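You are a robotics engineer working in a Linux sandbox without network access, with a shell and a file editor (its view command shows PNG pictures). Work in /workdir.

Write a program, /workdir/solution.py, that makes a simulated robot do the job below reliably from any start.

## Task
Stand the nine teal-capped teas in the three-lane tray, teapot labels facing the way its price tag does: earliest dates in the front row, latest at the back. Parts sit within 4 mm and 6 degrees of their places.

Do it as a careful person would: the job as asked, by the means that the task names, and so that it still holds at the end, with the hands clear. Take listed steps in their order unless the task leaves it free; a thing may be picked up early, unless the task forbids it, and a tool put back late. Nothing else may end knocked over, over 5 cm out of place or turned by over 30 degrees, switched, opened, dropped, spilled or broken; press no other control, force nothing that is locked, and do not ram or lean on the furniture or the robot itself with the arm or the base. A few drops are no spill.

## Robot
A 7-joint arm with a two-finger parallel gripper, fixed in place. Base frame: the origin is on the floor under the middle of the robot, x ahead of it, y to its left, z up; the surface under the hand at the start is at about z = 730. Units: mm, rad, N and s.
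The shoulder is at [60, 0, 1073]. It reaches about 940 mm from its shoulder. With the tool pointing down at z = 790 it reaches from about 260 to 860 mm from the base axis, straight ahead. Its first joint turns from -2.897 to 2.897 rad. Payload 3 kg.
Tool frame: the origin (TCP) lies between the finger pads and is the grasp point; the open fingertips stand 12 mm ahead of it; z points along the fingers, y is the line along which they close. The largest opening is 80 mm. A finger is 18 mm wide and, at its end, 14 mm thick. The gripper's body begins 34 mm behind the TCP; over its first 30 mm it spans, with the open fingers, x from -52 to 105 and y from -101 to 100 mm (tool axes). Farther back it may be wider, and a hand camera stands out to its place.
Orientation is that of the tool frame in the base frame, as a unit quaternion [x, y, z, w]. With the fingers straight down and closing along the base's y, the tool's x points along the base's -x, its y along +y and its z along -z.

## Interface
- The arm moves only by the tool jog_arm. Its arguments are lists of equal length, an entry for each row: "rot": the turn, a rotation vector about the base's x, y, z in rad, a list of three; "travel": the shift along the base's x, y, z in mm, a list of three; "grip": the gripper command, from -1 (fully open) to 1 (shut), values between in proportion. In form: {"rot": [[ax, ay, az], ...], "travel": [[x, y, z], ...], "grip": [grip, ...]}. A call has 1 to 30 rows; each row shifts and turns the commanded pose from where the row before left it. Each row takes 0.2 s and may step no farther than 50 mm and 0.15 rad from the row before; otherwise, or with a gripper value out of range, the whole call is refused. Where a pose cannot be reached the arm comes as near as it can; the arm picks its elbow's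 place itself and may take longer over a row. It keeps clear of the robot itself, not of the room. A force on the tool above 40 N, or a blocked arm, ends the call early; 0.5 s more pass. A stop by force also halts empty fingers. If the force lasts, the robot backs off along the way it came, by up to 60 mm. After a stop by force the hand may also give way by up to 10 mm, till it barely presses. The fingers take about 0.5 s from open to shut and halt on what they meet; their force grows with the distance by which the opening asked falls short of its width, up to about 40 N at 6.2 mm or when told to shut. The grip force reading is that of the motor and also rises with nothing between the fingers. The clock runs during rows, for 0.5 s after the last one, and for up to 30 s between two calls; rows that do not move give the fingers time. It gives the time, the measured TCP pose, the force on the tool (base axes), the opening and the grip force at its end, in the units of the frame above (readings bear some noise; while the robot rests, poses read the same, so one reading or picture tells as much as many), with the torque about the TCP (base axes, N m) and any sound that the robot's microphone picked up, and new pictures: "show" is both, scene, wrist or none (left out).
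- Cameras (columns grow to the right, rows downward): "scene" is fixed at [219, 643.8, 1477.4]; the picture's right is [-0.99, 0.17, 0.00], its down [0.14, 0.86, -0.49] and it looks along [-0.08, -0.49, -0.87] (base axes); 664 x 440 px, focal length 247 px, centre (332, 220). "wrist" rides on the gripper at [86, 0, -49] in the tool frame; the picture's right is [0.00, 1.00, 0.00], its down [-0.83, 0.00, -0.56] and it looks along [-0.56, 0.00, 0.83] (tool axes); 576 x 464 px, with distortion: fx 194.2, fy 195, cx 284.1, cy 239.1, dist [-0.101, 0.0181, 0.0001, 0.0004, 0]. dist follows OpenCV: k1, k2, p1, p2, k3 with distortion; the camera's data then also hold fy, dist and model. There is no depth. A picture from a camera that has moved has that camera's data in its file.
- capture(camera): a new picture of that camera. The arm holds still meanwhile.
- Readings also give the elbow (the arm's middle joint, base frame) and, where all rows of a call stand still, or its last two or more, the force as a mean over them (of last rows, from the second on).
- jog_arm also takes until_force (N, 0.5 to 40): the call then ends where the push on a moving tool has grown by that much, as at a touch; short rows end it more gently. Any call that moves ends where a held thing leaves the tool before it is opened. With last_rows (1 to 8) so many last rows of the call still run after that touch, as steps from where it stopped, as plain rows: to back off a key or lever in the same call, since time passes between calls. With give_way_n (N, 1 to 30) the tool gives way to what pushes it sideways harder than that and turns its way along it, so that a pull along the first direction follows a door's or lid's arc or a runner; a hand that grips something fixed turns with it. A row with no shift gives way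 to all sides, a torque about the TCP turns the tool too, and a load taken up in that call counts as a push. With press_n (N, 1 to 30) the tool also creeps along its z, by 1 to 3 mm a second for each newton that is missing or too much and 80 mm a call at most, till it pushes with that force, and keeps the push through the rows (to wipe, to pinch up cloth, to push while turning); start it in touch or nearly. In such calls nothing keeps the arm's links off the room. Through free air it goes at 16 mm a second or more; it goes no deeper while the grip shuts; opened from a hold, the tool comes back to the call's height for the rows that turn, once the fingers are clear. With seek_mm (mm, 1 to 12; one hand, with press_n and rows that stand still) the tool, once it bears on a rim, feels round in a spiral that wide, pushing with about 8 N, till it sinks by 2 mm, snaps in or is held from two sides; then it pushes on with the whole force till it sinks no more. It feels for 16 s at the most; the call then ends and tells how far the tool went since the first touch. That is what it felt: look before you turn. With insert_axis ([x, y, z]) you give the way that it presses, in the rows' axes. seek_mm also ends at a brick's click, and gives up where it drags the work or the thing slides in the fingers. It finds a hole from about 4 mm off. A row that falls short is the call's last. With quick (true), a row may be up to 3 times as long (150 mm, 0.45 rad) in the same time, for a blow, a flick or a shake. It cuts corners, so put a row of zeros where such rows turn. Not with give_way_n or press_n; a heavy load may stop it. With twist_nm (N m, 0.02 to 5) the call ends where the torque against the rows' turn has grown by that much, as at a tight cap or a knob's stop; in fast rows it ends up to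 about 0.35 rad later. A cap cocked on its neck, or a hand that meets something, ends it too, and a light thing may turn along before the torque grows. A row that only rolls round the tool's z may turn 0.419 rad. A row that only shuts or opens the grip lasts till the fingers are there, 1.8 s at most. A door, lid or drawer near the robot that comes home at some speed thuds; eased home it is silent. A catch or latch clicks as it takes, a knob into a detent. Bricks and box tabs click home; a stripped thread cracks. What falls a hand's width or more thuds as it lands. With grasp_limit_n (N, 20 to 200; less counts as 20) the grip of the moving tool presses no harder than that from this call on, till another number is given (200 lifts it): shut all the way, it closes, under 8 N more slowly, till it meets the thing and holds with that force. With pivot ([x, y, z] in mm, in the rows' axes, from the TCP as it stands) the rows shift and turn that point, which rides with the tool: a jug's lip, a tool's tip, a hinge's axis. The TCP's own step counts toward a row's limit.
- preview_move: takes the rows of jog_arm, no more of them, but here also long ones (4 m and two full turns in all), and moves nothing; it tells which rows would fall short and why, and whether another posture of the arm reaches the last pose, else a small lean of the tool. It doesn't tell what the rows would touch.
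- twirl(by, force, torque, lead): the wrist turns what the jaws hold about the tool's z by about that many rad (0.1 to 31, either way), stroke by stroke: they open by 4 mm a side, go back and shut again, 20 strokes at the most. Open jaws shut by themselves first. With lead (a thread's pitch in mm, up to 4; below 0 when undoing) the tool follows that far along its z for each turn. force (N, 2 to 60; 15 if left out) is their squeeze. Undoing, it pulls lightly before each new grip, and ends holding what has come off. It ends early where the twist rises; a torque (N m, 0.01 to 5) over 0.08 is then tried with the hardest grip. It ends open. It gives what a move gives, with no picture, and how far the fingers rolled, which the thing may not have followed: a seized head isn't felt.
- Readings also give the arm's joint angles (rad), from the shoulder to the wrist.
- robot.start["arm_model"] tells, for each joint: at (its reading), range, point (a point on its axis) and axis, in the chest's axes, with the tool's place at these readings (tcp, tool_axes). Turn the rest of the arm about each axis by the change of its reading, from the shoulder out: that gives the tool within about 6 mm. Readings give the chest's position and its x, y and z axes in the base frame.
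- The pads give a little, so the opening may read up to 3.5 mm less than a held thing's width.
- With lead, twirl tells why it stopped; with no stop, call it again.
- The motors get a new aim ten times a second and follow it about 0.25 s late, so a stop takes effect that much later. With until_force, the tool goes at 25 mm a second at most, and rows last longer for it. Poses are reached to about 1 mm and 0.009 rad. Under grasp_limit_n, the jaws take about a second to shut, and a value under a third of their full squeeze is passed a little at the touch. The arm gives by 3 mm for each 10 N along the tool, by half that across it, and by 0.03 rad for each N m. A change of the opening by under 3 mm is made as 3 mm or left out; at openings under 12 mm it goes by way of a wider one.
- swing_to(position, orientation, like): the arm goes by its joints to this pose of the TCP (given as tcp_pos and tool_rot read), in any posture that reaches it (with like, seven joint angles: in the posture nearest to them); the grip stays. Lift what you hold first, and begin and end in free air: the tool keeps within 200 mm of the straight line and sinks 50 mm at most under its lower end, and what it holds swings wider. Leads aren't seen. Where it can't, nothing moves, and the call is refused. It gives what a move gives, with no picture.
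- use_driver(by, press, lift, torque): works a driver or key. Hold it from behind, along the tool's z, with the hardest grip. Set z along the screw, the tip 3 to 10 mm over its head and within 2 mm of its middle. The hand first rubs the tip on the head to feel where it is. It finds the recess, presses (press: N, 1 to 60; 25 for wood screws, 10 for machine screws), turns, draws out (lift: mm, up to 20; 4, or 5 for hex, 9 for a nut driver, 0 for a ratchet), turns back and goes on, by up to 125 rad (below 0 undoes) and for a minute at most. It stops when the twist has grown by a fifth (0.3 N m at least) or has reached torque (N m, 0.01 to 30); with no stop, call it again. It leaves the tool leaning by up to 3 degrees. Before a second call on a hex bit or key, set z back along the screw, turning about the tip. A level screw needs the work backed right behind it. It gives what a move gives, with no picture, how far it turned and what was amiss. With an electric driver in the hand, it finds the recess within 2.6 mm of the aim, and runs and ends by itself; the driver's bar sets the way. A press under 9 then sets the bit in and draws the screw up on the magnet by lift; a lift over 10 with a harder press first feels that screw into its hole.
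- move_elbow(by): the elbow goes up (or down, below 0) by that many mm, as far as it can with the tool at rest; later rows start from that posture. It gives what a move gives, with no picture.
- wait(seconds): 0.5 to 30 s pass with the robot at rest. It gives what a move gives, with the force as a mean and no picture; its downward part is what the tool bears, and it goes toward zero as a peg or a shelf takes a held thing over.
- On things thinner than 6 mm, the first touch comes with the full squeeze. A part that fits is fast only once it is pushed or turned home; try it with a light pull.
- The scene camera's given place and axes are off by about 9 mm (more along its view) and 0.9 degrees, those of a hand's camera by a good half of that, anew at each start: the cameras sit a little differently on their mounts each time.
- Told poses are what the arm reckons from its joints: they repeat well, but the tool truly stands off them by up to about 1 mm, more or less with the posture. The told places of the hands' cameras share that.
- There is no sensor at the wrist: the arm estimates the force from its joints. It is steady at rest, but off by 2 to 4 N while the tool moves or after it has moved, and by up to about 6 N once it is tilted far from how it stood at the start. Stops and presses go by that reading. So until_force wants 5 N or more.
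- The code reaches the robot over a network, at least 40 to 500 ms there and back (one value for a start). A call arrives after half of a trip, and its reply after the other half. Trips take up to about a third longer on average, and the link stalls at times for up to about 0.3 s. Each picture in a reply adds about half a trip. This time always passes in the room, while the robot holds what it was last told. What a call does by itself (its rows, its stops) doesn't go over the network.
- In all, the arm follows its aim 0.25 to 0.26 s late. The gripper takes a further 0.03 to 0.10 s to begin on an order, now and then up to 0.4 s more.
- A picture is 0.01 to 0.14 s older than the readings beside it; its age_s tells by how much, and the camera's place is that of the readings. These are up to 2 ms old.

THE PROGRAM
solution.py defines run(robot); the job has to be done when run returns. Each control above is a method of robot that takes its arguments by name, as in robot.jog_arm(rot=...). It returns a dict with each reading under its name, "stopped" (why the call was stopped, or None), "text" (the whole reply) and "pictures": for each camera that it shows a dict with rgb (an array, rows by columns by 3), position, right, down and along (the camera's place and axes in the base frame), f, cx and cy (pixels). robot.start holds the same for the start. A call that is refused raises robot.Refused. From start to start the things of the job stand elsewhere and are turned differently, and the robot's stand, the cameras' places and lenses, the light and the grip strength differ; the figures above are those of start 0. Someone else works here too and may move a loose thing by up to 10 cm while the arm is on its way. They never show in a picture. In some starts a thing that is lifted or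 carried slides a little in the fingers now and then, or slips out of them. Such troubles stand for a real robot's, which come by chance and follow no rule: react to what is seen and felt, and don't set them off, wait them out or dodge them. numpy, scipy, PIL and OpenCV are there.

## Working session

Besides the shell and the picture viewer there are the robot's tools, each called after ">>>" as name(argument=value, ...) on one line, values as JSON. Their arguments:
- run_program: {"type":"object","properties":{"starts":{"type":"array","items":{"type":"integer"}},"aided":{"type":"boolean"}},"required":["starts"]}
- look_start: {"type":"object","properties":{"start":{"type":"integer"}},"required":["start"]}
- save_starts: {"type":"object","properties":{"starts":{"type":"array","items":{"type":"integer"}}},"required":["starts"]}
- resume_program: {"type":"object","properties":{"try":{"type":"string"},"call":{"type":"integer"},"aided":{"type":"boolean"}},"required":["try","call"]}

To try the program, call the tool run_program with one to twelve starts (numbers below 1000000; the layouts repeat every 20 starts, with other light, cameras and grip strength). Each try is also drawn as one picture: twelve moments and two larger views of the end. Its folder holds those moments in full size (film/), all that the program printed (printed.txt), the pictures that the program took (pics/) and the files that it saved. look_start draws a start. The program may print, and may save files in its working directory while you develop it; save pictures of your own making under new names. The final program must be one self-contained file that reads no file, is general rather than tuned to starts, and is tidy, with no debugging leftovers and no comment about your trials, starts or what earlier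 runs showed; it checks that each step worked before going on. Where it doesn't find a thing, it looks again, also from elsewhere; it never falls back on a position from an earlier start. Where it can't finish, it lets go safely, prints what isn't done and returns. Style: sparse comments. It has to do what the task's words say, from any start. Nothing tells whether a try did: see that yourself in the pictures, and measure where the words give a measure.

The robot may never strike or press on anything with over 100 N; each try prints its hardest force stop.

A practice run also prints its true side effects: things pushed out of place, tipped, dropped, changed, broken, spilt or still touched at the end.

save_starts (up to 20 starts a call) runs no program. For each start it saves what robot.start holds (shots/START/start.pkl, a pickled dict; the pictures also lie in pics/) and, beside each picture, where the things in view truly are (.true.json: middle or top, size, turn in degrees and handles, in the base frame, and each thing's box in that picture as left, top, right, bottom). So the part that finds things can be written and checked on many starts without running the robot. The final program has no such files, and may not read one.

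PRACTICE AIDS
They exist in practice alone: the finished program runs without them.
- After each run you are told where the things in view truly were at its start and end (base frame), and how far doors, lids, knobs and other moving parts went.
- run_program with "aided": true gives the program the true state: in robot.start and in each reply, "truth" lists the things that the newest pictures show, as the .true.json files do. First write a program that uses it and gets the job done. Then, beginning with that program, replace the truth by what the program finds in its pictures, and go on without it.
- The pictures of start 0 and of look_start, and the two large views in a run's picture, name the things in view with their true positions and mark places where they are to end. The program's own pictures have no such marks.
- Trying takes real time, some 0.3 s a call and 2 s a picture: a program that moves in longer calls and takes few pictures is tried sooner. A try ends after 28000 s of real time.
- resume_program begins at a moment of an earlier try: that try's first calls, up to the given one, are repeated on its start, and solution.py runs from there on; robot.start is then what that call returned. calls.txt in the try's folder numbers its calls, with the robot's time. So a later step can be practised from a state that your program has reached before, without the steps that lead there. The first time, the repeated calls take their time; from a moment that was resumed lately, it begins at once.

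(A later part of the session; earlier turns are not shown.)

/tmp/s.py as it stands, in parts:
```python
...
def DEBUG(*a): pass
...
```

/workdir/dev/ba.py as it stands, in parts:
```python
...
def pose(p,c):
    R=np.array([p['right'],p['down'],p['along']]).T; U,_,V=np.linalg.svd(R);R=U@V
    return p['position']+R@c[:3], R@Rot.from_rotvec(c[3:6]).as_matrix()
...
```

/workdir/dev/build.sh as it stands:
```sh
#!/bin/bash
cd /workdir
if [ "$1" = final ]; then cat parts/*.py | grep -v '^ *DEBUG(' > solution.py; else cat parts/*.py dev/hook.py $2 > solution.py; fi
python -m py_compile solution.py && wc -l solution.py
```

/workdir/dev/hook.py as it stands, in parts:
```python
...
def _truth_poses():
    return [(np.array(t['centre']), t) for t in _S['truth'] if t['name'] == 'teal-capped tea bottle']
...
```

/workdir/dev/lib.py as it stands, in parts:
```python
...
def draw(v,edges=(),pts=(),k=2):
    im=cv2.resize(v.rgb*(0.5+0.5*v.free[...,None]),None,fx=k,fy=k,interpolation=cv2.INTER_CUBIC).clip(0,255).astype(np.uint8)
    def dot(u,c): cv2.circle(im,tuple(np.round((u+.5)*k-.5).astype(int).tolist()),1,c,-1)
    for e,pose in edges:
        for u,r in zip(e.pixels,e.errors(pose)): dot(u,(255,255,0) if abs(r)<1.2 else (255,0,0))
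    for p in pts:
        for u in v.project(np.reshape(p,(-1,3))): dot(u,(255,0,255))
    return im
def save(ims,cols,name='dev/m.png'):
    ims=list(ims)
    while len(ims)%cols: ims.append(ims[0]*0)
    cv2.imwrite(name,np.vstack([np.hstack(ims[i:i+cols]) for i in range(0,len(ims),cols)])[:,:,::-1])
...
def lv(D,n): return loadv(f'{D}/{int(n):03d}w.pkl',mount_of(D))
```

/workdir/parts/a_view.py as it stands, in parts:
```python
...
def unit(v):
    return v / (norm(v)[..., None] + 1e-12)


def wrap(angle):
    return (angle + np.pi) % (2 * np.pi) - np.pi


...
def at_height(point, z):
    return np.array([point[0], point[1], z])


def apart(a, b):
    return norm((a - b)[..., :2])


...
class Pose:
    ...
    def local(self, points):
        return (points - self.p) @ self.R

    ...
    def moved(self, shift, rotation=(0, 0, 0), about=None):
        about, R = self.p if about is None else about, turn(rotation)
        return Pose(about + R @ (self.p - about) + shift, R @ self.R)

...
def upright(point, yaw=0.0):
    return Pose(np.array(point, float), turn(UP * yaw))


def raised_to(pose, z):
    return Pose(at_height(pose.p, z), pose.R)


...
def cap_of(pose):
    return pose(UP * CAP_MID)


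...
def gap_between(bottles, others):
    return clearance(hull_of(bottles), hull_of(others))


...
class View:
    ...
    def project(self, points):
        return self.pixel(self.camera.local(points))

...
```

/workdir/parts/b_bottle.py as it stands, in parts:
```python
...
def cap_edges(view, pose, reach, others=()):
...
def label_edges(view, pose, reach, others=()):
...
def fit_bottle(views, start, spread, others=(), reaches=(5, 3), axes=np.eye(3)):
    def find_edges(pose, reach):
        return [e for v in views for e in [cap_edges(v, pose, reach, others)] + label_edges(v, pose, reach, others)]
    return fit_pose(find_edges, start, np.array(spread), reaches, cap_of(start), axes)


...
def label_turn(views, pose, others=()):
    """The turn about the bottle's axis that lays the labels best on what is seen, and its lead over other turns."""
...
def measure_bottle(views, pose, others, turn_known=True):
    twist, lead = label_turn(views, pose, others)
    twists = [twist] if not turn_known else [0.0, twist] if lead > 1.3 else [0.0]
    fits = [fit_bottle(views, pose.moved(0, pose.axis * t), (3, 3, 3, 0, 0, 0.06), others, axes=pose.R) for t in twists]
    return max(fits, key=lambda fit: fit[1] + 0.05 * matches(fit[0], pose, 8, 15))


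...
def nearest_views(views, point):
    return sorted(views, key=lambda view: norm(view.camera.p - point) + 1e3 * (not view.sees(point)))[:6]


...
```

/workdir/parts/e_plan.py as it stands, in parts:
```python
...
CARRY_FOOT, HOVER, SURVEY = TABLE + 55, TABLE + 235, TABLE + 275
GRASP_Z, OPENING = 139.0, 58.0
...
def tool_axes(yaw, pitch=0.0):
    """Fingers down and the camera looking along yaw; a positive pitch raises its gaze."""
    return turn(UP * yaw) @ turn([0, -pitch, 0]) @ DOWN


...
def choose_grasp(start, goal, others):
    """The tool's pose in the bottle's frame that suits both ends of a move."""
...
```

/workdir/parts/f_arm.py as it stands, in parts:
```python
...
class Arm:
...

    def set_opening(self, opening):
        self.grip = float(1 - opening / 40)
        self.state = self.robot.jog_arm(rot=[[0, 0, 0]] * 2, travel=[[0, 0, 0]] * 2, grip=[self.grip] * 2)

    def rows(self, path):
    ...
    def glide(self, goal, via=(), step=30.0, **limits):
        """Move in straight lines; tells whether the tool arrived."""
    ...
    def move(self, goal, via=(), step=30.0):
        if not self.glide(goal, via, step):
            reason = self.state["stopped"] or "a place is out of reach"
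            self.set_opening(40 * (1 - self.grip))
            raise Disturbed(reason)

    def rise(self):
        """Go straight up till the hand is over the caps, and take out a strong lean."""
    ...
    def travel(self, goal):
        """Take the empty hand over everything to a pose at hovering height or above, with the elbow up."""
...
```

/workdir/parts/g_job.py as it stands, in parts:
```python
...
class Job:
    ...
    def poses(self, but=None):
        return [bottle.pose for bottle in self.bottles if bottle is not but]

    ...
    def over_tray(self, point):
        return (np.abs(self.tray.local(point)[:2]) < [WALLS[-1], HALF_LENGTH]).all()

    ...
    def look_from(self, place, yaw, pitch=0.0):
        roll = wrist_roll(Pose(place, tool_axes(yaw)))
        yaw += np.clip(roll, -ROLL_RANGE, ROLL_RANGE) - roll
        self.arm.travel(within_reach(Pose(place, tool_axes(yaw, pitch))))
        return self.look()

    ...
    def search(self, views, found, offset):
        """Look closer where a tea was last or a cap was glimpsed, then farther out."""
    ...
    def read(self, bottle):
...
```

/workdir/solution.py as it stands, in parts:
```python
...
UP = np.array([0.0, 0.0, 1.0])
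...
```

View /workdir/start0/pics/000_wrist.png

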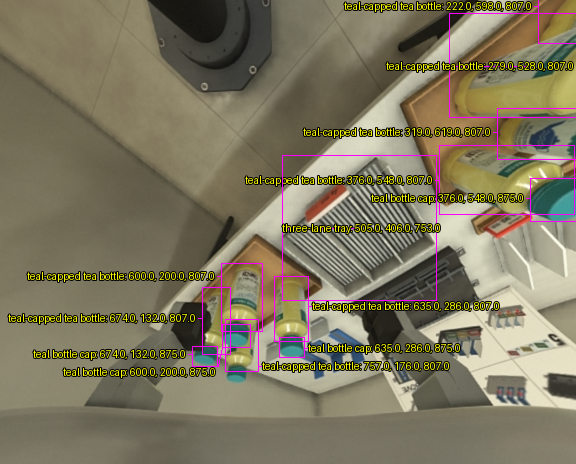

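```bash
cd /workdir && python - <<'E'
def sub(f,a,b):
    s=open(f).read(); assert s.count(a)==1,(f,a); open(f,'w').write(s.replace(a,b))
sub('parts/f_arm.py','''            self.set_opening(40 * (1 - self.grip))
''','''            self.settle()
''')
sub('parts/f_arm.py','''    def set_opening(self, opening):
        self.grip = float(1 - opening / 40)
        self.state = self.robot.jog_arm(rot=[[0, 0, 0]] * 2, travel=[[0, 0, 0]] * 2, grip=[self.grip] * 2)
''','''    def settle(self):
        self.state = self.robot.jog_arm(rot=[[0, 0, 0]] * 2, travel=[[0, 0, 0]] * 2, grip=[self.grip] * 2)

    def set_opening(self, opening):
        self.grip = float(1 - opening / 40)
        self.settle()
''')
E
cat > dev/mover.py <<'E'


# test harness: the arm itself shifts the tray or a bottle behind the job's back; dates are taken from the truth
def _read(self, bottle):
    T = _truth_poses()
    if len(T) != 9:
        self.look_from(at_height(self.tray([0, -150, 0]), 1100), self.tray.yaw + np.pi / 2); T = _truth_poses()
    i = np.argmin([apart(t[0], bottle.pose.p) for t in T]); m = [7, 2, 4, 4, 7, 2, 7, 2, 4][i]
    DEBUG('fake read', i)
    for e, k in zip(bottle.evidence, (3, m, m)): e[k] = 20
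Job.read = _read
_carry = Job.carry
def _push(self, lane, dx, y):
    arm, tray = self.arm, self.tray
    top = Pose(at_height(tray([lane * 65, y, 0]), HOVER), tool_axes(tray.yaw + np.pi / 2))
    arm.travel(top); arm.set_opening(10)
    arm.move(raised_to(top, 768), step=15.)
    arm.glide(arm.aim.moved(tray.R @ dx), step=3., until_force=20)
    arm.glide(arm.aim.moved(-unit(tray.R @ dx) * 5), step=5.); arm.rise(); arm.set_opening(OPENING)
def _mcarry(self, bottle, goal, **k):
    if not hasattr(self, 'rng'):
        self.rng = np.random.default_rng(int(self.robot.start['pictures']['wrist']['rgb'].sum())); self.n = 0
        self.mode = MODES[round(self.robot.start['tcp_pos'][0] * 10) % len(MODES)]; print('MODE', self.mode)
    self.n += 1
    if self.mode == 'tray' and self.n == 1:
        _push(self, 0, np.array([self.rng.choice([-1, 1]) * self.rng.uniform(20, 40), 0, 0]), self.rng.uniform(-60, 60))
    if self.mode == 'late' and self.n == 4:
        b = min((b for b in self.bottles if self.over_tray(b.pose.p)), key=lambda b: apart(b.pose.p, self.tray.p))
        g = choose_grasp(b.pose, b.pose, self.poses(b)); arm = self.arm
        arm.travel(raised_to(b.pose @ g, HOVER)); arm.set_opening(OPENING); arm.move(b.pose @ g, step=12.); arm.set_opening(0)
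        arm.glide(arm.aim.moved(self.tray.R @ [self.rng.choice([-1, 1]) * self.rng.uniform(10, 22), 0, 0]), step=3.)
        arm.glide(arm.aim.moved(unit(b.pose.p - arm.aim.p) * [3, 3, 0]), step=3.)
        arm.set_opening(OPENING); arm.rise()
    if self.mode == 'bottle' and self.n in (2, 5):
        b = bottle if self.n == 2 else self.rng.choice([b for b in self.bottles if b is not bottle and not self.over_tray(b.pose.p)])
        old = b.pose
        for _ in range(500):
            hs = np.array([h for h in self.homes if (self.tray.local(h)[0] > 0) == (self.tray.local(old.p)[0] > 0)])
            p = self.rng.dirichlet(np.ones(len(hs)) * .5) @ hs
            if 15 < apart(p, old.p) < 100 and gap_between([upright(p)], self.poses(b)) > 3:
                _carry(self, b, upright(p, old.yaw + self.rng.uniform(-.5, .5))); print('moved', apart(p, old.p)); break
        b.pose = old
    return _carry(self, bottle, goal, **k)
Job.carry = _mcarry
MODES = ['tray', 'late', 'bottle']
E
dev/build.sh dev dev/mover.py
```

```text
1603 solution.py
```

>>> run_program(starts=[60,61,62,63,64,65,66,67], aided=true)

```text
start 60: the program ran to its end; ended at 483 s after 278 calls; force stops 0; side effects: none; picture: runs/014_start60/film.png
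truly, at the start (base frame, mm): teal-capped tea bottle middle [261.0, 689.0, 807.0], turned 149.0 degrees; teal-capped tea bottle middle [319.0, 619.0, 807.0], turned 24.0 degrees; teal-capped tea bottle middle [376.0, 548.0, 807.0], turned 109.0 degrees; teal-capped tea bottle middle [222.0, 598.0, 807.0], turned -171.0 degrees; teal-capped tea bottle middle [279.0, 528.0, 807.0], turned 134.0 degrees; teal-capped tea bottle middle [635.0, 286.0, 807.0], turned 168.0 degrees; teal-capped tea bottle middle [757.0, 176.0, 807.0], turned -17.0 degrees; teal-capped tea bottle middle [674.0, 132.0, 807.0], turned 128.0 degrees; teal-capped tea bottle middle [600.0, 200.0, 807.0], turned 68.0 degrees; teal bottle cap middle [600.0, 200.0, 875.0], turned 68.0 degrees; teal bottle cap middle [635.0, 286.0, 875.0], turned 168.0 degrees; teal bottle cap middle [674.0, 132.0, 875.0], turned 128.0 degrees; three-lane tray middle [505.0, 406.0, 753.0], turned -45.0 degrees; teal bottle cap middle [376.0, 548.0, 875.0], turned 109.0 degrees; teal bottle cap middle [757.0, 176.0, 875.0], turned -17.0 degrees; teal bottle cap middle [279.0, 528.0, 875.0], turned 134.0 degrees
truly, at the end (base frame, mm): teal-capped tea bottle middle [500.0, 502.0, 812.0], turned -46.0 degrees; teal-capped tea bottle middle [415.0, 417.0, 812.0], turned -45.0 degrees; teal-capped tea bottle middle [504.0, 413.0, 812.0], turned -46.0 degrees; teal-capped tea bottle middle [457.0, 460.0, 812.0], turned -46.0 degrees; teal-capped tea bottle middle [546.0, 455.0, 812.0], turned -46.0 degrees; teal-capped tea bottle middle [462.0, 371.0, 812.0], turned -46.0 degrees; teal-capped tea bottle middle [593.0, 409.0, 812.0], turned -46.0 degrees; teal-capped tea bottle middle [507.0, 324.0, 812.0], turned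 -46.0 degrees; teal-capped tea bottle middle [549.0, 366.0, 812.0], turned -46.0 degrees; teal bottle cap middle [504.0, 413.0, 881.0], turned -46.0 degrees; teal bottle cap middle [546.0, 455.0, 881.0], turned -46.0 degrees; teal bottle cap middle [462.0, 371.0, 881.0], turned -46.0 degrees; teal bottle cap middle [549.0, 366.0, 881.0], turned -46.0 degrees; teal bottle cap middle [457.0, 460.0, 881.0], turned -46.0 degrees; teal bottle cap middle [500.0, 502.0, 881.0], turned -46.0 degrees; teal bottle cap middle [415.0, 417.0, 881.0], turned -45.0 degrees
MODE tray
Looking again: the tray is not where it was
All nine teas stand in the tray, earliest dates in front.

start 61: the program ran to its end; ended at 632 s after 356 calls; force stops 0; side effects: none; picture: runs/014_start61/film.png
truly, at the start (base frame, mm): teal-capped tea bottle middle [150.0, 639.0, 807.0], turned 155.0 degrees; teal-capped tea bottle middle [214.0, 574.0, 807.0], turned 30.0 degrees; teal-capped tea bottle middle [278.0, 510.0, 807.0], turned 115.0 degrees; teal-capped tea bottle middle [119.0, 545.0, 807.0], turned -165.0 degrees; teal-capped tea bottle middle [183.0, 480.0, 807.0], turned 140.0 degrees; teal-capped tea bottle middle [577.0, 268.0, 807.0], turned 173.0 degrees; teal-capped tea bottle middle [709.0, 171.0, 807.0], turned -12.0 degrees; teal-capped tea bottle middle [631.0, 119.0, 807.0], turned 133.0 degrees; teal-capped tea bottle middle [550.0, 179.0, 807.0], turned 73.0 degrees; teal bottle cap middle [119.0, 545.0, 875.0], turned -165.0 degrees; teal bottle cap middle [183.0, 480.0, 875.0], turned 140.0 degrees; teal bottle cap middle [214.0, 574.0, 875.0], turned 30.0 degrees; teal bottle cap middle [150.0, 639.0, 875.0], turned 155.0 degrees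; teal bottle cap middle [278.0, 510.0, 875.0], turned 115.0 degrees; shallow tea case middle [182.0, 543.0, 743.0], turned -45.0 degrees
truly, at the end (base frame, mm): teal-capped tea bottle middle [391.0, 472.0, 812.0], turned -47.0 degrees; teal-capped tea bottle middle [303.0, 388.0, 812.0], turned -46.0 degrees; teal-capped tea bottle middle [392.0, 382.0, 812.0], turned -47.0 degrees; teal-capped tea bottle middle [347.0, 431.0, 812.0], turned -48.0 degrees; teal-capped tea bottle middle [437.0, 424.0, 812.0], turned -46.0 degrees; teal-capped tea bottle middle [350.0, 341.0, 812.0], turned -48.0 degrees; teal-capped tea bottle middle [480.0, 376.0, 812.0], turned -46.0 degrees; teal-capped tea bottle middle [394.0, 294.0, 812.0], turned -47.0 degrees; teal-capped tea bottle middle [438.0, 334.0, 812.0], turned -47.0 degrees; teal bottle cap middle [392.0, 382.0, 881.0], turned -47.0 degrees; teal bottle cap middle [350.0, 341.0, 881.0], turned -48.0 degrees; teal bottle cap middle [437.0, 424.0, 881.0], turned -46.0 degrees; teal bottle cap middle [438.0, 334.0, 881.0], turned -47.0 degrees; teal bottle cap middle [347.0, 431.0, 881.0], turned -48.0 degrees; teal bottle cap middle [480.0, 376.0, 881.0], turned -46.0 degrees; teal bottle cap middle [394.0, 294.0, 881.0], turned -47.0 degrees
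MODE tray
Looking again: the tray is not where it was
Looking again: stopped in row 6: the held thing left the tool; the commanded pose is now the measured one
Looking again: stopped in row 5: the held thing left the tool; the commanded pose is now the measured one
All nine teas stand in the tray, earliest dates in front.

start 62: the program ran to its end; ended at 506 s after 305 calls; force stops 0; side effects: none; picture: runs/014_start62/film.png
truly, at the start (base frame, mm): teal-capped tea bottle middle [214.0, 553.0, 807.0], turned 149.0 degrees; teal-capped tea bottle middle [271.0, 482.0, 807.0], turned 24.0 degrees; teal-capped tea bottle middle [328.0, 411.0, 807.0], turned 109.0 degrees; teal-capped tea bottle middle [174.0, 462.0, 807.0], turned -171.0 degrees; teal-capped tea bottle middle [231.0, 391.0, 807.0], turned 134.0 degrees; teal-capped tea bottle middle [613.0, 175.0, 807.0], turned 173.0 degrees; teal-capped tea bottle middle [744.0, 76.0, 807.0], turned -12.0 degrees; teal-capped tea bottle middle [665.0, 25.0, 807.0], turned 133.0 degrees; teal-capped tea bottle middle [585.0, 86.0, 807.0], turned 73.0 degrees; teal bottle cap middle [174.0, 462.0, 875.0], turned -171.0 degrees; teal bottle cap middle [231.0, 391.0, 875.0], turned 134.0 degrees; teal bottle cap middle [214.0, 553.0, 875.0], turned 149.0 degrees; teal bottle cap middle [271.0, 482.0, 875.0], turned 24.0 degrees; teal bottle cap middle [328.0, 411.0, 875.0], turned 109.0 degrees; shallow tea case middle [237.0, 454.0, 743.0], turned -51.0 degrees; yellow lane tag middle [270.0, 656.0, 757.0], turned -45.0 degrees
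truly, at the end (base frame, mm): teal-capped tea bottle middle [433.0, 356.0, 812.0], turned -45.0 degrees; teal-capped tea bottle middle [349.0, 270.0, 812.0], turned -46.0 degrees; teal-capped tea bottle middle [436.0, 268.0, 812.0], turned -45.0 degrees; teal-capped tea bottle middle [391.0, 314.0, 812.0], turned -45.0 degrees; teal-capped tea bottle middle [480.0, 309.0, 812.0], turned -46.0 degrees; teal-capped tea bottle middle [395.0, 225.0, 812.0], turned -46.0 degrees; teal-capped tea bottle middle [526.0, 263.0, 812.0], turned -44.0 degrees; teal-capped tea bottle middle [441.0, 179.0, 812.0], turned -46.0 degrees; teal-capped tea bottle middle [483.0, 222.0, 812.0], turned -44.0 degrees; teal bottle cap middle [436.0, 268.0, 881.0], turned -45.0 degrees; teal bottle cap middle [395.0, 225.0, 881.0], turned -46.0 degrees; teal bottle cap middle [480.0, 309.0, 881.0], turned -46.0 degrees; teal bottle cap middle [483.0, 222.0, 881.0], turned -44.0 degrees; teal bottle cap middle [391.0, 314.0, 881.0], turned -45.0 degrees; teal bottle cap middle [441.0, 179.0, 881.0], turned -46.0 degrees; teal bottle cap middle [349.0, 270.0, 881.0], turned -46.0 degrees
MODE late
Looking again: the tray is not where it was
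All nine teas stand in the tray, earliest dates in front.

start 63: the program ran to its end; ended at 580 s after 346 calls; force stops 0; side effects: none; picture: runs/014_start63/film.png
truly, at the start (base frame, mm): teal-capped tea bottle middle [254.0, 747.0, 807.0], turned 150.0 degrees; teal-capped tea bottle middle [313.0, 677.0, 807.0], turned 25.0 degrees; teal-capped tea bottle middle [372.0, 608.0, 807.0], turned 110.0 degrees; teal-capped tea bottle middle [216.0, 655.0, 807.0], turned -170.0 degrees; teal-capped tea bottle middle [275.0, 586.0, 807.0], turned 135.0 degrees; teal-capped tea bottle middle [640.0, 291.0, 807.0], turned 169.0 degrees; teal-capped tea bottle middle [763.0, 182.0, 807.0], turned -16.0 degrees; teal-capped tea bottle middle [680.0, 137.0, 807.0], turned 129.0 degrees; teal-capped tea bottle middle [605.0, 204.0, 807.0], turned 69.0 degrees; teal bottle cap middle [605.0, 204.0, 875.0], turned 69.0 degrees; teal bottle cap middle [640.0, 291.0, 875.0], turned 169.0 degrees; teal bottle cap middle [680.0, 137.0, 875.0], turned 129.0 degrees; three-lane tray middle [470.0, 442.0, 753.0], turned -45.0 degrees; teal bottle cap middle [372.0, 608.0, 875.0], turned 110.0 degrees; teal bottle cap middle [275.0, 586.0, 875.0], turned 135.0 degrees; teal bottle cap middle [763.0, 182.0, 875.0], turned -16.0 degrees
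truly, at the end (base frame, mm): teal-capped tea bottle middle [469.0, 532.0, 812.0], turned -46.0 degrees; teal-capped tea bottle middle [384.0, 448.0, 812.0], turned -45.0 degrees; teal-capped tea bottle middle [474.0, 444.0, 812.0], turned -45.0 degrees; teal-capped tea bottle middle [427.0, 491.0, 812.0], turned -46.0 degrees; teal-capped tea bottle middle [516.0, 486.0, 812.0], turned -44.0 degrees; teal-capped tea bottle middle [430.0, 400.0, 812.0], turned -45.0 degrees; teal-capped tea bottle middle [562.0, 440.0, 812.0], turned -46.0 degrees; teal-capped tea bottle middle [476.0, 355.0, 812.0], turned -46.0 degrees; teal-capped tea bottle middle [519.0, 397.0, 812.0], turned -45.0 degrees; teal bottle cap middle [474.0, 444.0, 881.0], turned -45.0 degrees; teal bottle cap middle [516.0, 486.0, 881.0], turned -44.0 degrees; teal bottle cap middle [430.0, 400.0, 881.0], turned -45.0 degrees; teal bottle cap middle [519.0, 397.0, 881.0], turned -45.0 degrees; teal bottle cap middle [427.0, 491.0, 881.0], turned -46.0 degrees; teal bottle cap middle [476.0, 355.0, 881.0], turned -46.0 degrees; teal bottle cap middle [469.0, 532.0, 881.0], turned -46.0 degrees
MODE bottle
moved 27.10135345136553
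Looking again: a tea is not where it was
moved 72.70772520571256
Looking again: a tea is not where it was
All nine teas stand in the tray, earliest dates in front.

start 64: the program ran to its end; ended at 1069 s after 621 calls; force stops 0; side effects: none; picture: runs/014_start64/film.png
truly, at the start (base frame, mm): teal-capped tea bottle middle [132.0, 736.0, 807.0], turned 154.0 degrees; teal-capped tea bottle middle [196.0, 671.0, 807.0], turned 29.0 degrees; teal-capped tea bottle middle [259.0, 606.0, 807.0], turned 114.0 degrees; teal-capped tea bottle middle [101.0, 642.0, 807.0], turned -166.0 degrees; teal-capped tea bottle middle [164.0, 577.0, 807.0], turned 139.0 degrees; teal-capped tea bottle middle [542.0, 274.0, 807.0], turned 175.0 degrees; teal-capped tea bottle middle [677.0, 181.0, 807.0], turned -10.0 degrees; teal-capped tea bottle middle [600.0, 127.0, 807.0], turned 135.0 degrees; teal-capped tea bottle middle [518.0, 184.0, 807.0], turned 75.0 degrees; teal bottle cap middle [518.0, 184.0, 875.0], turned 75.0 degrees; teal bottle cap middle [542.0, 274.0, 875.0], turned 175.0 degrees; teal bottle cap middle [600.0, 127.0, 875.0], turned 135.0 degrees; teal bottle cap middle [677.0, 181.0, 875.0], turned -10.0 degrees; shallow tea case middle [584.0, 191.0, 743.0], turned -35.0 degrees; front stop middle [640.0, 364.0, 756.0], turned -45.0 degrees; three-lane tray middle [364.0, 406.0, 753.0], turned -45.0 degrees
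truly, at the end (base frame, mm): teal-capped tea bottle middle [380.0, 478.0, 812.0], turned -45.0 degrees; teal-capped tea bottle middle [296.0, 394.0, 812.0], turned -45.0 degrees; teal-capped tea bottle middle [383.0, 391.0, 812.0], turned -45.0 degrees; teal-capped tea bottle middle [339.0, 436.0, 812.0], turned -46.0 degrees; teal-capped tea bottle middle [427.0, 433.0, 812.0], turned -44.0 degrees; teal-capped tea bottle middle [343.0, 347.0, 812.0], turned -46.0 degrees; teal-capped tea bottle middle [473.0, 386.0, 812.0], turned -44.0 degrees; teal-capped tea bottle middle [388.0, 302.0, 812.0], turned -45.0 degrees; teal-capped tea bottle middle [431.0, 344.0, 812.0], turned -46.0 degrees; teal bottle cap middle [343.0, 347.0, 881.0], turned -46.0 degrees; teal bottle cap middle [383.0, 391.0, 881.0], turned -45.0 degrees; teal bottle cap middle [388.0, 302.0, 881.0], turned -45.0 degrees; teal bottle cap middle [296.0, 394.0, 881.0], turned -45.0 degrees; teal bottle cap middle [431.0, 344.0, 881.0], turned -46.0 degrees; teal bottle cap middle [339.0, 436.0, 881.0], turned -46.0 degrees; teal bottle cap middle [427.0, 433.0, 881.0], turned -44.0 degrees
MODE tray
Looking again: the tray is not where it was
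Looking again: stopped in row 7: the held thing left the tool; the commanded pose is now the measured one
Looking again: a tea does not stand as it did
Looking again: a tea does not stand as it did
Looking again: a tea does not stand as it did
Looking again: a tea does not stand as it did
Looking again: a tea does not stand as it did
Looking again: a tea does not stand as it did
Looking again: a tea does not stand as it did
Looking again: a tea does not stand as it did
Looking again: a tea does not stand as it did
Looking again: a tea does not stand as it did
Looking again: a tea does not stand as it did
Looking again: a tea does not stand as it did
Looking again: a tea does not stand as it did
Looking again: a tea does not stand as it did
Looking again: a tea does not stand as it did
Looking again: a tea does not stand as it did
Not done: a tea does not stand as it did.

start 65: the program ran to its end; ended at 575 s after 324 calls; force stops 0; side effects: none; picture: runs/014_start65/film.png
truly, at the start (base frame, mm): teal-capped tea bottle middle [195.0, 615.0, 807.0], turned 159.0 degrees; teal-capped tea bottle middle [264.0, 556.0, 807.0], turned 34.0 degrees; teal-capped tea bottle middle [333.0, 496.0, 807.0], turned 119.0 degrees; teal-capped tea bottle middle [172.0, 519.0, 807.0], turned -161.0 degrees; teal-capped tea bottle middle [241.0, 459.0, 807.0], turned 144.0 degrees; teal-capped tea bottle middle [630.0, 155.0, 807.0], turned 168.0 degrees; teal-capped tea bottle middle [752.0, 46.0, 807.0], turned -17.0 degrees; teal-capped tea bottle middle [670.0, 2.0, 807.0], turned 128.0 degrees; teal-capped tea bottle middle [595.0, 69.0, 807.0], turned 68.0 degrees; teal bottle cap middle [595.0, 69.0, 875.0], turned 68.0 degrees; teal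 bottle cap middle [670.0, 2.0, 875.0], turned 128.0 degrees; teal bottle cap middle [630.0, 155.0, 875.0], turned 168.0 degrees; teal bottle cap middle [752.0, 46.0, 875.0], turned -17.0 degrees; shallow tea case middle [662.0, 68.0, 743.0], turned -42.0 degrees; three-lane tray middle [470.0, 300.0, 753.0], turned -45.0 degrees; front stop middle [746.0, 258.0, 756.0], turned -45.0 degrees
truly, at the end (base frame, mm): teal-capped tea bottle middle [469.0, 391.0, 812.0], turned -45.0 degrees; teal-capped tea bottle middle [383.0, 305.0, 812.0], turned -44.0 degrees; teal-capped tea bottle middle [472.0, 303.0, 812.0], turned -44.0 degrees; teal-capped tea bottle middle [426.0, 350.0, 812.0], turned -46.0 degrees; teal-capped tea bottle middle [515.0, 345.0, 812.0], turned -46.0 degrees; teal-capped tea bottle middle [430.0, 259.0, 812.0], turned -45.0 degrees; teal-capped tea bottle middle [561.0, 300.0, 812.0], turned -45.0 degrees; teal-capped tea bottle middle [476.0, 213.0, 812.0], turned -44.0 degrees; teal-capped tea bottle middle [518.0, 257.0, 812.0], turned -44.0 degrees; teal bottle cap middle [472.0, 303.0, 881.0], turned -44.0 degrees; teal bottle cap middle [430.0, 259.0, 881.0], turned -45.0 degrees; teal bottle cap middle [515.0, 345.0, 881.0], turned -46.0 degrees; teal bottle cap middle [518.0, 257.0, 881.0], turned -44.0 degrees; teal bottle cap middle [426.0, 350.0, 881.0], turned -46.0 degrees; teal bottle cap middle [469.0, 391.0, 881.0], turned -45.0 degrees; teal bottle cap middle [383.0, 305.0, 881.0], turned -44.0 degrees
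MODE bottle
moved 23.173856550522274
Looking again: a tea is not where it was
moved 17.33136788425339
Looking again: stopped in row 6: the held thing left the tool; the commanded pose is now the measured one
All nine teas stand in the tray, earliest dates in front.

start 66: the program ran to its end; ended at 518 s after 320 calls; force stops 0; side effects: none; picture: runs/014_start66/film.png
truly, at the start (base frame, mm): teal-capped tea bottle middle [108.0, 731.0, 807.0], turned 143.0 degrees; teal-capped tea bottle middle [157.0, 654.0, 807.0], turned 18.0 degrees; teal-capped tea bottle middle [206.0, 578.0, 807.0], turned 103.0 degrees; teal-capped tea bottle middle [59.0, 645.0, 807.0], turned -177.0 degrees; teal-capped tea bottle middle [108.0, 568.0, 807.0], turned 128.0 degrees; teal-capped tea bottle middle [584.0, 271.0, 807.0], turned 150.0 degrees; teal-capped tea bottle middle [666.0, 129.0, 807.0], turned -35.0 degrees; teal-capped tea bottle middle [574.0, 112.0, 807.0], turned 110.0 degrees; teal-capped tea bottle middle [523.0, 199.0, 807.0], turned 50.0 degrees; teal bottle cap middle [108.0, 568.0, 875.0], turned 128.0 degrees; teal bottle cap middle [59.0, 645.0, 875.0], turned -177.0 degrees; teal bottle cap middle [206.0, 578.0, 875.0], turned 103.0 degrees; teal bottle cap middle [157.0, 654.0, 875.0], turned 18.0 degrees; teal bottle cap middle [108.0, 731.0, 875.0], turned 143.0 degrees; shallow tea case middle [120.0, 630.0, 743.0], turned -57.0 degrees
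truly, at the end (base frame, mm): teal-capped tea bottle middle [363.0, 498.0, 812.0], turned -45.0 degrees; teal-capped tea bottle middle [279.0, 412.0, 812.0], turned -45.0 degrees; teal-capped tea bottle middle [367.0, 409.0, 812.0], turned -44.0 degrees; teal-capped tea bottle middle [322.0, 455.0, 812.0], turned -46.0 degrees; teal-capped tea bottle middle [409.0, 450.0, 812.0], turned -45.0 degrees; teal-capped tea bottle middle [324.0, 367.0, 812.0], turned -46.0 degrees; teal-capped tea bottle middle [455.0, 407.0, 812.0], turned -45.0 degrees; teal-capped tea bottle middle [370.0, 321.0, 812.0], turned -45.0 degrees; teal-capped tea bottle middle [413.0, 364.0, 812.0], turned -44.0 degrees; teal bottle cap middle [367.0, 409.0, 881.0], turned -44.0 degrees; teal bottle cap middle [409.0, 450.0, 881.0], turned -45.0 degrees; teal bottle cap middle [324.0, 367.0, 881.0], turned -46.0 degrees; teal bottle cap middle [322.0, 455.0, 881.0], turned -46.0 degrees; teal bottle cap middle [413.0, 364.0, 881.0], turned -44.0 degrees; teal bottle cap middle [455.0, 407.0, 881.0], turned -45.0 degrees; teal bottle cap middle [279.0, 412.0, 881.0], turned -45.0 degrees
MODE bottle
moved 45.48081109858741
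Looking again: a tea is not where it was
moved 99.58053756704604
Looking again: a tea stands in a new place
All nine teas stand in the tray, earliest dates in front.

start 67: the program ran to its end; ended at 476 s after 299 calls; force stops 0; side effects: none; picture: runs/014_start67/film.png
truly, at the start (base frame, mm): teal-capped tea bottle middle [253.0, 739.0, 807.0], turned 144.0 degrees; teal-capped tea bottle middle [303.0, 663.0, 807.0], turned 19.0 degrees; teal-capped tea bottle middle [354.0, 588.0, 807.0], turned 104.0 degrees; teal-capped tea bottle middle [205.0, 652.0, 807.0], turned -176.0 degrees; teal-capped tea bottle middle [256.0, 577.0, 807.0], turned 129.0 degrees; teal-capped tea bottle middle [696.0, 332.0, 807.0], turned 168.0 degrees; teal-capped tea bottle middle [818.0, 224.0, 807.0], turned -17.0 degrees; teal-capped tea bottle middle [736.0, 179.0, 807.0], turned 128.0 degrees; teal-capped tea bottle middle [661.0, 245.0, 807.0], turned 68.0 degrees; teal bottle cap middle [256.0, 577.0, 875.0], turned 129.0 degrees; teal bottle cap middle [205.0, 652.0, 875.0], turned -176.0 degrees; teal bottle cap middle [354.0, 588.0, 875.0], turned 104.0 degrees; teal bottle cap middle [303.0, 663.0, 875.0], turned 19.0 degrees; teal bottle cap middle [253.0, 739.0, 875.0], turned 144.0 degrees; shallow tea case middle [267.0, 639.0, 743.0], turned -56.0 degrees; three-lane tray middle [470.0, 442.0, 753.0], turned -45.0 degrees
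truly, at the end (base frame, mm): teal-capped tea bottle middle [469.0, 532.0, 812.0], turned -46.0 degrees; teal-capped tea bottle middle [384.0, 447.0, 812.0], turned -44.0 degrees; teal-capped tea bottle middle [473.0, 444.0, 812.0], turned -45.0 degrees; teal-capped tea bottle middle [426.0, 489.0, 812.0], turned -44.0 degrees; teal-capped tea bottle middle [515.0, 486.0, 812.0], turned -45.0 degrees; teal-capped tea bottle middle [430.0, 402.0, 812.0], turned -46.0 degrees; teal-capped tea bottle middle [561.0, 440.0, 812.0], turned -44.0 degrees; teal-capped tea bottle middle [476.0, 356.0, 812.0], turned -46.0 degrees; teal-capped tea bottle middle [518.0, 398.0, 812.0], turned -45.0 degrees; teal bottle cap middle [473.0, 444.0, 881.0], turned -45.0 degrees; teal bottle cap middle [515.0, 486.0, 881.0], turned -45.0 degrees; teal bottle cap middle [430.0, 402.0, 881.0], turned -46.0 degrees; teal bottle cap middle [518.0, 398.0, 881.0], turned -45.0 degrees; teal bottle cap middle [426.0, 489.0, 881.0], turned -44.0 degrees; teal bottle cap middle [561.0, 440.0, 881.0], turned -44.0 degrees; teal bottle cap middle [469.0, 532.0, 881.0], turned -46.0 degrees
MODE late
Looking again: a tea is not where it was
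All nine teas stand in the tray, earliest dates in front.
```

```bash
cd /workdir && python dev/ev.py 'runs/014*' 2>&1 | grep -v "does not stand"; grep -n "TROUBLE" runs/014_start64/log.txt | head -5; n=$(grep -n "TROUBLE" runs/014_start64/log.txt | sed -n 3p | cut -d: -f1); sed -n "$((n-70)),$((n+2))p" runs/014_start64/log.txt | grep -v "glide\|jog_arm\|swing_to" | cut -c1-200
```

```text
runs/014_start60 n=9 rows=BFMMBFBFM maxpos=1.5 maxyaw=1.0 tilt=0 pics 79 touch 13 high 0 cpu 31 ['03 MAR 27', '05 MAY 27', '08 AUG 27']
    after pic ['18'] TROUBLE the tray is not where it was
runs/014_start61 n=9 rows=BFMMBFBFM maxpos=1.8 maxyaw=1.0 tilt=0 pics 99 touch 13 high 0 cpu 39 ['03 MAR 27', '05 MAY 27', '08 AUG 27']
    after pic ['18'] TROUBLE the tray is not where it was
    after pic ['45'] TROUBLE stopped in row 6: the held thing left the tool; the commanded pose is now the measured one
    after pic ['55'] TROUBLE stopped in row 5: the held thing left the tool; the commanded pose is now the measured one
runs/014_start62 n=9 rows=BFMMBFBFM maxpos=1.7 maxyaw=1.0 tilt=0 pics 84 touch 14 high 0 cpu 29 ['03 MAR 27', '05 MAY 27', '08 AUG 27']
    after pic ['18'] TROUBLE the tray is not where it was
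runs/014_start63 n=9 rows=BFMMBFBFM maxpos=1.9 maxyaw=1.0 tilt=0 pics 99 touch 18 high 0 cpu 31 ['03 MAR 27', '05 MAY 27', '08 AUG 27']
    after pic ['23'] TROUBLE a tea is not where it was
    after pic ['49'] TROUBLE a tea is not where it was
runs/014_start64  pics 164 touch 18 high 0 cpu 74 ['03 MAR 27', '05 MAY 27', '08 AUG 27']
    after pic ['18'] TROUBLE the tray is not where it was
    after pic ['30'] TROUBLE stopped in row 7: the held thing left the tool; the commanded pose is now the measured one
runs/014_start65 n=9 rows=BFMMBFBFM maxpos=1.5 maxyaw=1.0 tilt=0 pics 92 touch 13 high 0 cpu 30 ['03 MAR 27', '05 MAY 27', '08 AUG 27']
    after pic ['23'] TROUBLE a tea is not where it was
    after pic ['50'] TROUBLE stopped in row 6: the held thing left the tool; the commanded pose is now the measured one
runs/014_start66 n=9 rows=BFMMBFBFM maxpos=1.6 maxyaw=1.0 tilt=0 pics 92 touch 14 high 0 cpu 29 ['03 MAR 27', '05 MAY 27', '08 AUG 27']
    after pic ['23'] TROUBLE a tea is not where it was
    after pic ['60'] TROUBLE a tea stands in a new place
runs/014_start67 n=9 rows=BFMMBFBFM maxpos=1.8 maxyaw=1.0 tilt=0 pics 83 touch 18 high 0 cpu 28 ['03 MAR 27', '05 MAY 27', '08 AUG 27']
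    after pic ['47'] TROUBLE a tea is not where it was
141:  # TROUBLE the tray is not where it was
235:  # TROUBLE stopped in row 7: the held thing left the tool; the commanded pose is now the measured one
822:  # TROUBLE a tea does not stand as it did
866:  # TROUBLE a tea does not stand as it did
910:  # TROUBLE a tea does not stand as it did
353 PIC 98 wrist [] cpu 36
  # confirm <[342.5 347.4 811.8] yaw -45.2 tilt 0.0 ERR [ 0.5 -0.6 -0.2] -0.2 t0> 0.69 [-0.   0.4 -0.8] 6.40
358 PIC 99 wrist [] cpu 37
  # in_hand <[341.6 348.  816.4] yaw -42.6 tilt 0.9 ERR [-0.4  0.  -0.6] 1.4 t0> 0.83 [-0.1  0.1 -0.3] [-0.8 -0.2 -2.2]
361 PIC 100 wrist [] cpu 37
  # in_hand <[342.3 346.6 811.5] yaw -45.3 tilt 0.4 ERR [-0.7 -0.4 -0.5] 0.7 t1> 0.79 [-0.   0.2 -0.1] [0.2 0.3 0.3]
  # touch [ 0.8 -0.9 -0.1] [-0.3 -0.2 -0.3]
364 PIC 101 wrist [] cpu 37
  # confirm <[343.3 346.4 811.7] yaw -46.2 tilt 0.0 ERR [ 0.3 -0.6 -0.3] -0.2 t0> 0.74 [0.7 0.2 0.2] -0.90
  # assign ['05 MAY 27', '08 AUG 27', '03 MAR 27', '05 MAY 27', '08 AUG 27', '03 MAR 27', '05 MAY 27', '08 AUG 27', '03 MAR 27']
369 PIC 102 wrist [] cpu 37
372 PIC 103 wrist [] cpu 37
375 PIC 104 wrist [] cpu 37
  # standing <[388.5 300.9 812.6] yaw -46.0 tilt 0.0 ERR [ 0.5 -1.1  0.6] -1.0 t0> 0.92 0.91 0.10
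  # standing <[430.7 343.7 812.6] yaw -47.7 tilt 0.0 ERR [-0.3 -0.3  0.6] -1.7 t0> 0.84 0.84 1.90
  # standing <[343.6 346.3 812.7] yaw -25.4 tilt 0.0 ERR [ 0.6 -0.7  0.7] 20.6 t0> 0.86 0.87 1.80
  # standing <[472.9 385.6 812.8] yaw -44.2 tilt 0.0 ERR [-0.1 -0.4  0.8] -0.2 t0> 0.92 0.92 0.80
  # standing <[383.6 390.4 812.5] yaw -46.8 tilt 0.0 ERR [ 0.6 -0.6  0.5] -1.8 t0> 0.71 0.76 3.10
  # standing <[296.3 393.2 812.6] yaw -44.3 tilt 0.0 ERR [ 0.3 -0.8  0.6] 0.7 t0> 0.93 0.96 1.40
  # standing <[427.1 432.4 812.8] yaw -43.7 tilt 0.0 ERR [ 0.1 -0.6  0.8] 0.3 t0> 0.75 0.82 3.40
  # standing <[339.9 435.3 812.5] yaw -46.1 tilt 0.0 ERR [ 0.9 -0.7  0.5] -0.1 t0> 0.81 0.84 1.50
  # standing <[380.8 477.8 811.5] yaw -44.3 tilt 0.0 ERR [ 0.8 -0.2 -0.5] 0.7 t0> 0.92 0.91 0.50
  # found <[388.5 300.9 812.6] yaw -46.0 tilt 0.0 ERR [ 0.5 -1.1  0.6] -1.0 t0>
      <[430.7 343.7 812.6] yaw -47.7 tilt 0.0 ERR [-0.3 -0.3  0.6] -1.7 t0>
      <[343.6 346.3 812.7] yaw -25.4 tilt 0.0 ERR [ 0.6 -0.7  0.7] 20.6 t0>
      <[472.9 385.6 812.8] yaw -44.2 tilt 0.0 ERR [-0.1 -0.4  0.8] -0.2 t0>
      <[383.6 390.4 812.5] yaw -46.8 tilt 0.0 ERR [ 0.6 -0.6  0.5] -1.8 t0>
      <[296.3 393.2 812.6] yaw -44.3 tilt 0.0 ERR [ 0.3 -0.8  0.6] 0.7 t0>
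      <[427.1 432.4 812.8] yaw -43.7 tilt 0.0 ERR [ 0.1 -0.6  0.8] 0.3 t0>
      <[339.9 435.3 812.5] yaw -46.1 tilt 0.0 ERR [ 0.9 -0.7  0.5] -0.1 t0>
      <[380.8 477.8 811.5] yaw -44.3 tilt 0.0 ERR [ 0.8 -0.2 -0.5] 0.7 t0> <[384.6 390.  738.6] -44.98>
  # assign ['05 MAY 27', '08 AUG 27', '03 MAR 27', '05 MAY 27', '08 AUG 27', '03 MAR 27', '05 MAY 27', '08 AUG 27', '03 MAR 27']
  # assign ['05 MAY 27', '08 AUG 27', '03 MAR 27', '05 MAY 27', '08 AUG 27', '03 MAR 27', '05 MAY 27', '08 AUG 27', '03 MAR 27']
380 PIC 105 wrist [] cpu 39
  # confirm <[343.6 346.4 811.5] yaw -45.6 tilt 0.0 ERR [ 0.6 -0.6 -0.5] 0.4 t0> 0.80 [-0.   0.1 -1.2] -20.20
  # TROUBLE a tea does not stand as it did
```

```bash
cd /workdir && cat dev/lib.py; grep -n "calib" runs/014_start64/log.txt; for D in runs/013* runs/014*; do echo $D $(grep "# standing" $D/log.txt | sed -E 's/.*ERR \[[^]]*\] (\S+) .*/\1/' | awk '{a=$1<0?-$1:$1; if(a>3) printf "%s ", $1}') '|' $(grep "# confirm" $D/log.txt | sed -E 's/.*ERR \[[^]]*\] (\S+) .*/\1/' | awk '{a=$1<0?-$1:$1; if(a>3) printf "%s ", $1}'); done
```

```text
import glob,pickle,time,sys,numpy as np
np.set_printoptions(suppress=True,precision=4,linewidth=200)
def DEBUG(*a): print('   #',*a)
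for f in sorted(glob.glob('/workdir/parts/*.py')): exec(compile(open(f).read(),f,'exec'))
def loadv(f,mount=np.zeros(6)):
    st,r=pickle.load(open(f,'rb'))
    v=View(r['pictures']['wrist'],mount,Pose(np.array(st['tcp_pos']),Rotation.from_quat(st['tool_rot']).as_matrix()),st['opening'])
    v.rgb=r['pictures']['wrist']['rgb'];v.truth=r.get('truth',[]);v.st=st;v.name=f
    v.B=[upright([*t['centre'][:2],t['foot_top_z'][0]],np.radians(t['yaw']-90)) for t in v.truth if t['name']=='teal-capped tea bottle']
    return v
def draw(v,edges=(),pts=(),k=2):
    im=cv2.resize(v.rgb*(0.5+0.5*v.free[...,None]),None,fx=k,fy=k,interpolation=cv2.INTER_CUBIC).clip(0,255).astype(np.uint8)
    def dot(u,c): cv2.circle(im,tuple(np.round((u+.5)*k-.5).astype(int).tolist()),1,c,-1)
    for e,pose in edges:
        for u,r in zip(e.pixels,e.errors(pose)): dot(u,(255,255,0) if abs(r)<1.2 else (255,0,0))
    for p in pts:
        for u in v.project(np.reshape(p,(-1,3))): dot(u,(255,0,255))
    return im
def save(ims,cols,name='dev/m.png'):
    ims=list(ims)
    while len(ims)%cols: ims.append(ims[0]*0)
    cv2.imwrite(name,np.vstack([np.hstack(ims[i:i+cols]) for i in range(0,len(ims),cols)])[:,:,::-1])
import re
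def mount_of(D): return np.array(re.findall(r'calib \[(.*?)\]',open(D+'/log.txt').read())[-1].split(),float)
def lv(D,n): return loadv(f'{D}/{int(n):03d}w.pkl',mount_of(D))
43:  # calib [ -0.1798  -4.8572 -10.1087  -0.0013   0.0041  -0.0065] wobble [0.0511 0.0523 0.0451 0.0001 0.0002 0.0001] 9
58:  # calib [  0.0128  -4.2728 -10.6804   0.0004   0.0035  -0.0068] wobble [0.1392 0.1065 0.0985 0.0003 0.0005 0.0001] 9
runs/013_start45 |
runs/013_start48 -3.9 4.1 | 5.7
runs/013_start54 |
runs/013_start55 -8.8 -3.7 -3.1 |
runs/013_start56 3.2 |
runs/013_start57 |
runs/013_start58 |
runs/013_start59 |
runs/014_start60 3.3 |
runs/014_start61 3.6 |
runs/014_start62 3.8 |
runs/014_start63 |
runs/014_start64 -6.6 3.9 20.6 32.9 27.5 34.8 30.1 30.2 36.3 36.3 36.1 38.9 30.8 34.6 3.8 34.8 34.4 36.0 36.0 3.1 |
runs/014_start65 |
runs/014_start66 3.1 |
runs/014_start67 |
```

```bash
cd /workdir && cat > dev/t14.py <<'E'
exec(open('dev/lib.py').read())
D='runs/014_start64'
V=[lv(D,n) for n in (102,103,104)]
B=V[0].B
b=min(B,key=lambda b:apart(b.p,np.array([343,346,0])));O=[o for o in B if o is not b]
print(np.degrees(label_turn(V,b,O)[0]),label_turn(V,b,O)[1])
ims=[]
for t in (0,0.35):
    p,s=fit_bottle(V,b.moved(0,UP*t),(3,3,3,0,0,.06),O);print(np.degrees(wrap(p.yaw-b.yaw)),s)
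    for v in V:
        E=label_edges(v,p,3,O);print([(e.sought,len(e.points)) for e in E])
        im=draw(v,[(e,p) for e in E+[cap_edges(v,p,3,O)]],k=4)
        c=(v.project(p(UP*90))*4).astype(int)
        ims.append(cv2.getRectSubPix(im,(440,440),(float(c[0]),float(c[1]))))
save(ims,3)
E
python dev/t14.py
```

```text
15.000000000000009 1.5736020805825583
0.7408151563060403 0.8009950248756219
[(41, 31), (0, 0)]
[(0, 0), (0, 0)]
[(17, 12), (0, 0)]
21.287028517720696 0.8435754189944135
[(33, 20), (0, 0)]
[(1, 0), (0, 0)]
[(0, 0), (0, 0)]
```

View /workdir/dev/m.png

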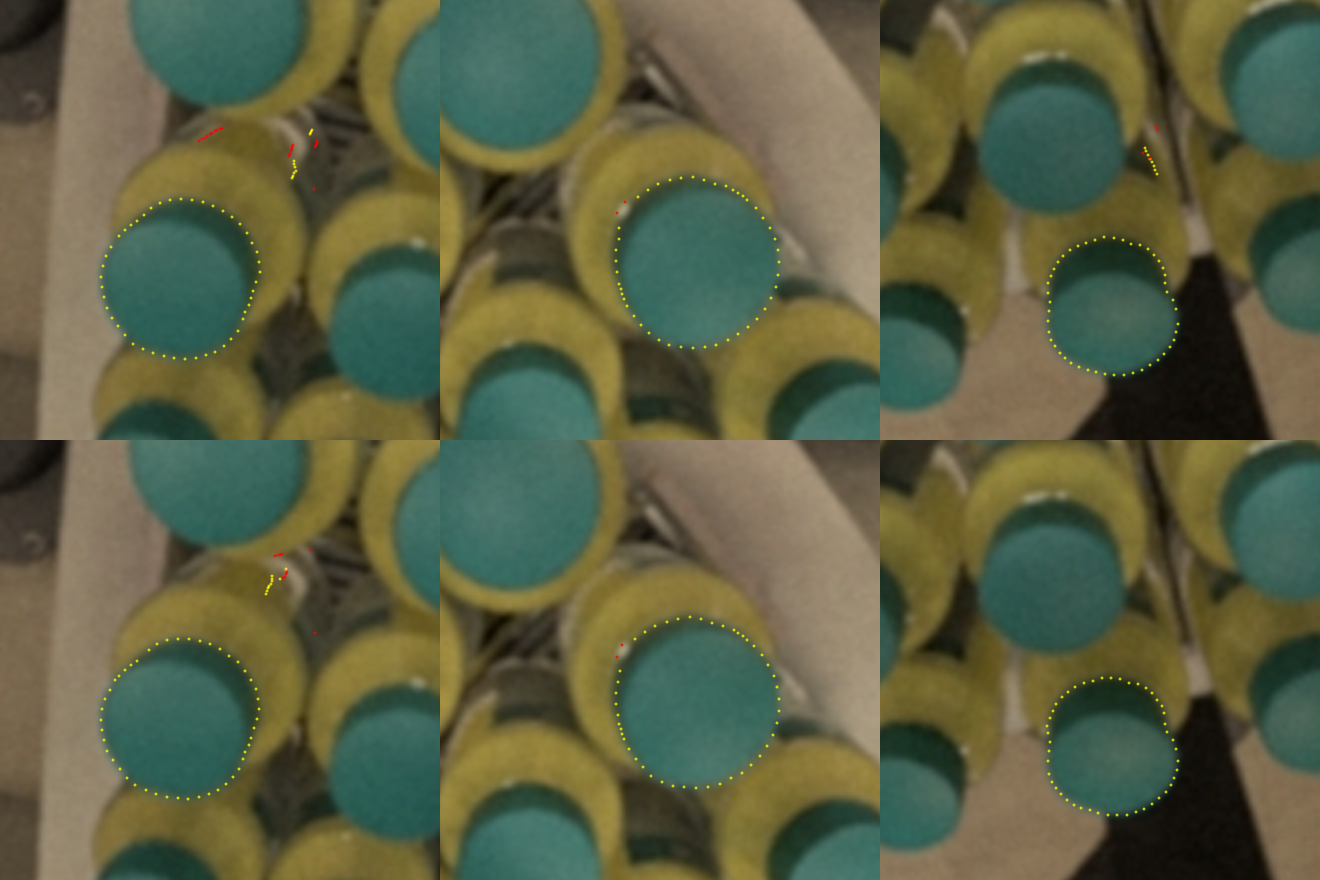

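```bash
cd /workdir && cat > dev/t15.py <<'E'
exec(open('dev/lib.py').read())
def DEBUG(*a): pass
from multiprocessing import Pool
def one(a):
    D,ns=a
    V=[lv(D,n) for n in ns]; B=max((v.B for v in V),key=len)
    if len(B)!=9: return []
    out=[]
    rng=np.random.default_rng(0)
    for b in B:
        O=[o for o in B if o is not b]; near=nearest_views(V,cap_of(b)); row=[]
        for t in (1.5,7,15,40,180):
            s=b.moved(0,UP*np.radians(t)*rng.choice([-1,1]))
            p,su=measure_bottle(near,s,O); u=fit_bottle(near,s,(3,3,3,0,0,0),O)[1]
            row.append((su-u,abs(np.degrees(wrap(p.yaw-b.yaw)))))
        out.append((len(ns),row))
    return out
jobs=[]
for D in sorted(glob.glob('runs/01[34]*')):
    L=open(D+'/log.txt').read(); run=[];k=0
    for l in L.split('\n'):
        m=re.search(r'PIC (\d+) wrist',l)
        if m: run.append(int(m.group(1)))
        elif '# found' in l:
            if len(run) in (3,6) and k<5: jobs.append((D,run));k+=1
            run=[]
        elif re.search('# (confirm|in_hand|TROUBLE|low|assign)',l): run=[]
print(len(jobs))
cv2.setNumThreads(1)
R=sum(Pool(8).map(one,jobs),[])
for n in (3,6):
    A=np.array([r for k,r in R if k==n]);print(n,len(A))
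    print(' true: gain pct',np.percentile(A[:,0,0],[50,90,99,100]).round(3),'err pct',np.percentile(A[:,0,1],[50,90,99,100]).round(1), 'bad',A[A[:,0,1]>3.5,0].round(2).tolist())
    for m in (0.05,0.08,0.1,0.15): print(' margin',m,'switch',(A[:,:,0]>m).mean(0).round(2),'right',((A[:,:,0]>m)&(A[:,:,1]<5)).mean(0).round(2))
E
nproc; OMP_NUM_THREADS=1 OPENBLAS_NUM_THREADS=1 timeout 550 python dev/t15.py
```

```text
2
25
3 171
 true: gain pct [0.001 0.027 0.046 0.07 ] err pct [0.7 2.  5.  7.1] bad [[0.02, 4.23], [0.02, 4.0], [0.01, 3.76], [0.03, 4.27], [0.03, 4.24], [0.01, 7.05], [0.04, 3.73], [0.01, 6.7]]
 margin 0.05 switch [0.01 0.68 0.54 0.33 0.57] right [0.01 0.68 0.51 0.27 0.5 ]
 margin 0.08 switch [0.   0.49 0.35 0.22 0.47] right [0.   0.49 0.33 0.19 0.43]
 margin 0.1 switch [0.   0.3  0.23 0.15 0.39] right [0.   0.3  0.22 0.15 0.39]
 margin 0.15 switch [0.   0.05 0.06 0.02 0.17] right [0.   0.05 0.06 0.02 0.17]
6 54
 true: gain pct [0.001 0.017 0.046 0.061] err pct [0.3 0.9 1.3 1.3] bad []
 margin 0.05 switch [0.02 1.   0.98 0.89 0.96] right [0.02 1.   0.98 0.89 0.87]
 margin 0.08 switch [0.   1.   0.98 0.89 0.94] right [0.   1.   0.98 0.89 0.87]
 margin 0.1 switch [0.   0.96 0.96 0.89 0.94] right [0.   0.96 0.96 0.89 0.87]
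 margin 0.15 switch [0.   0.63 0.85 0.89 0.85] right [0.   0.63 0.85 0.89 0.81]
```

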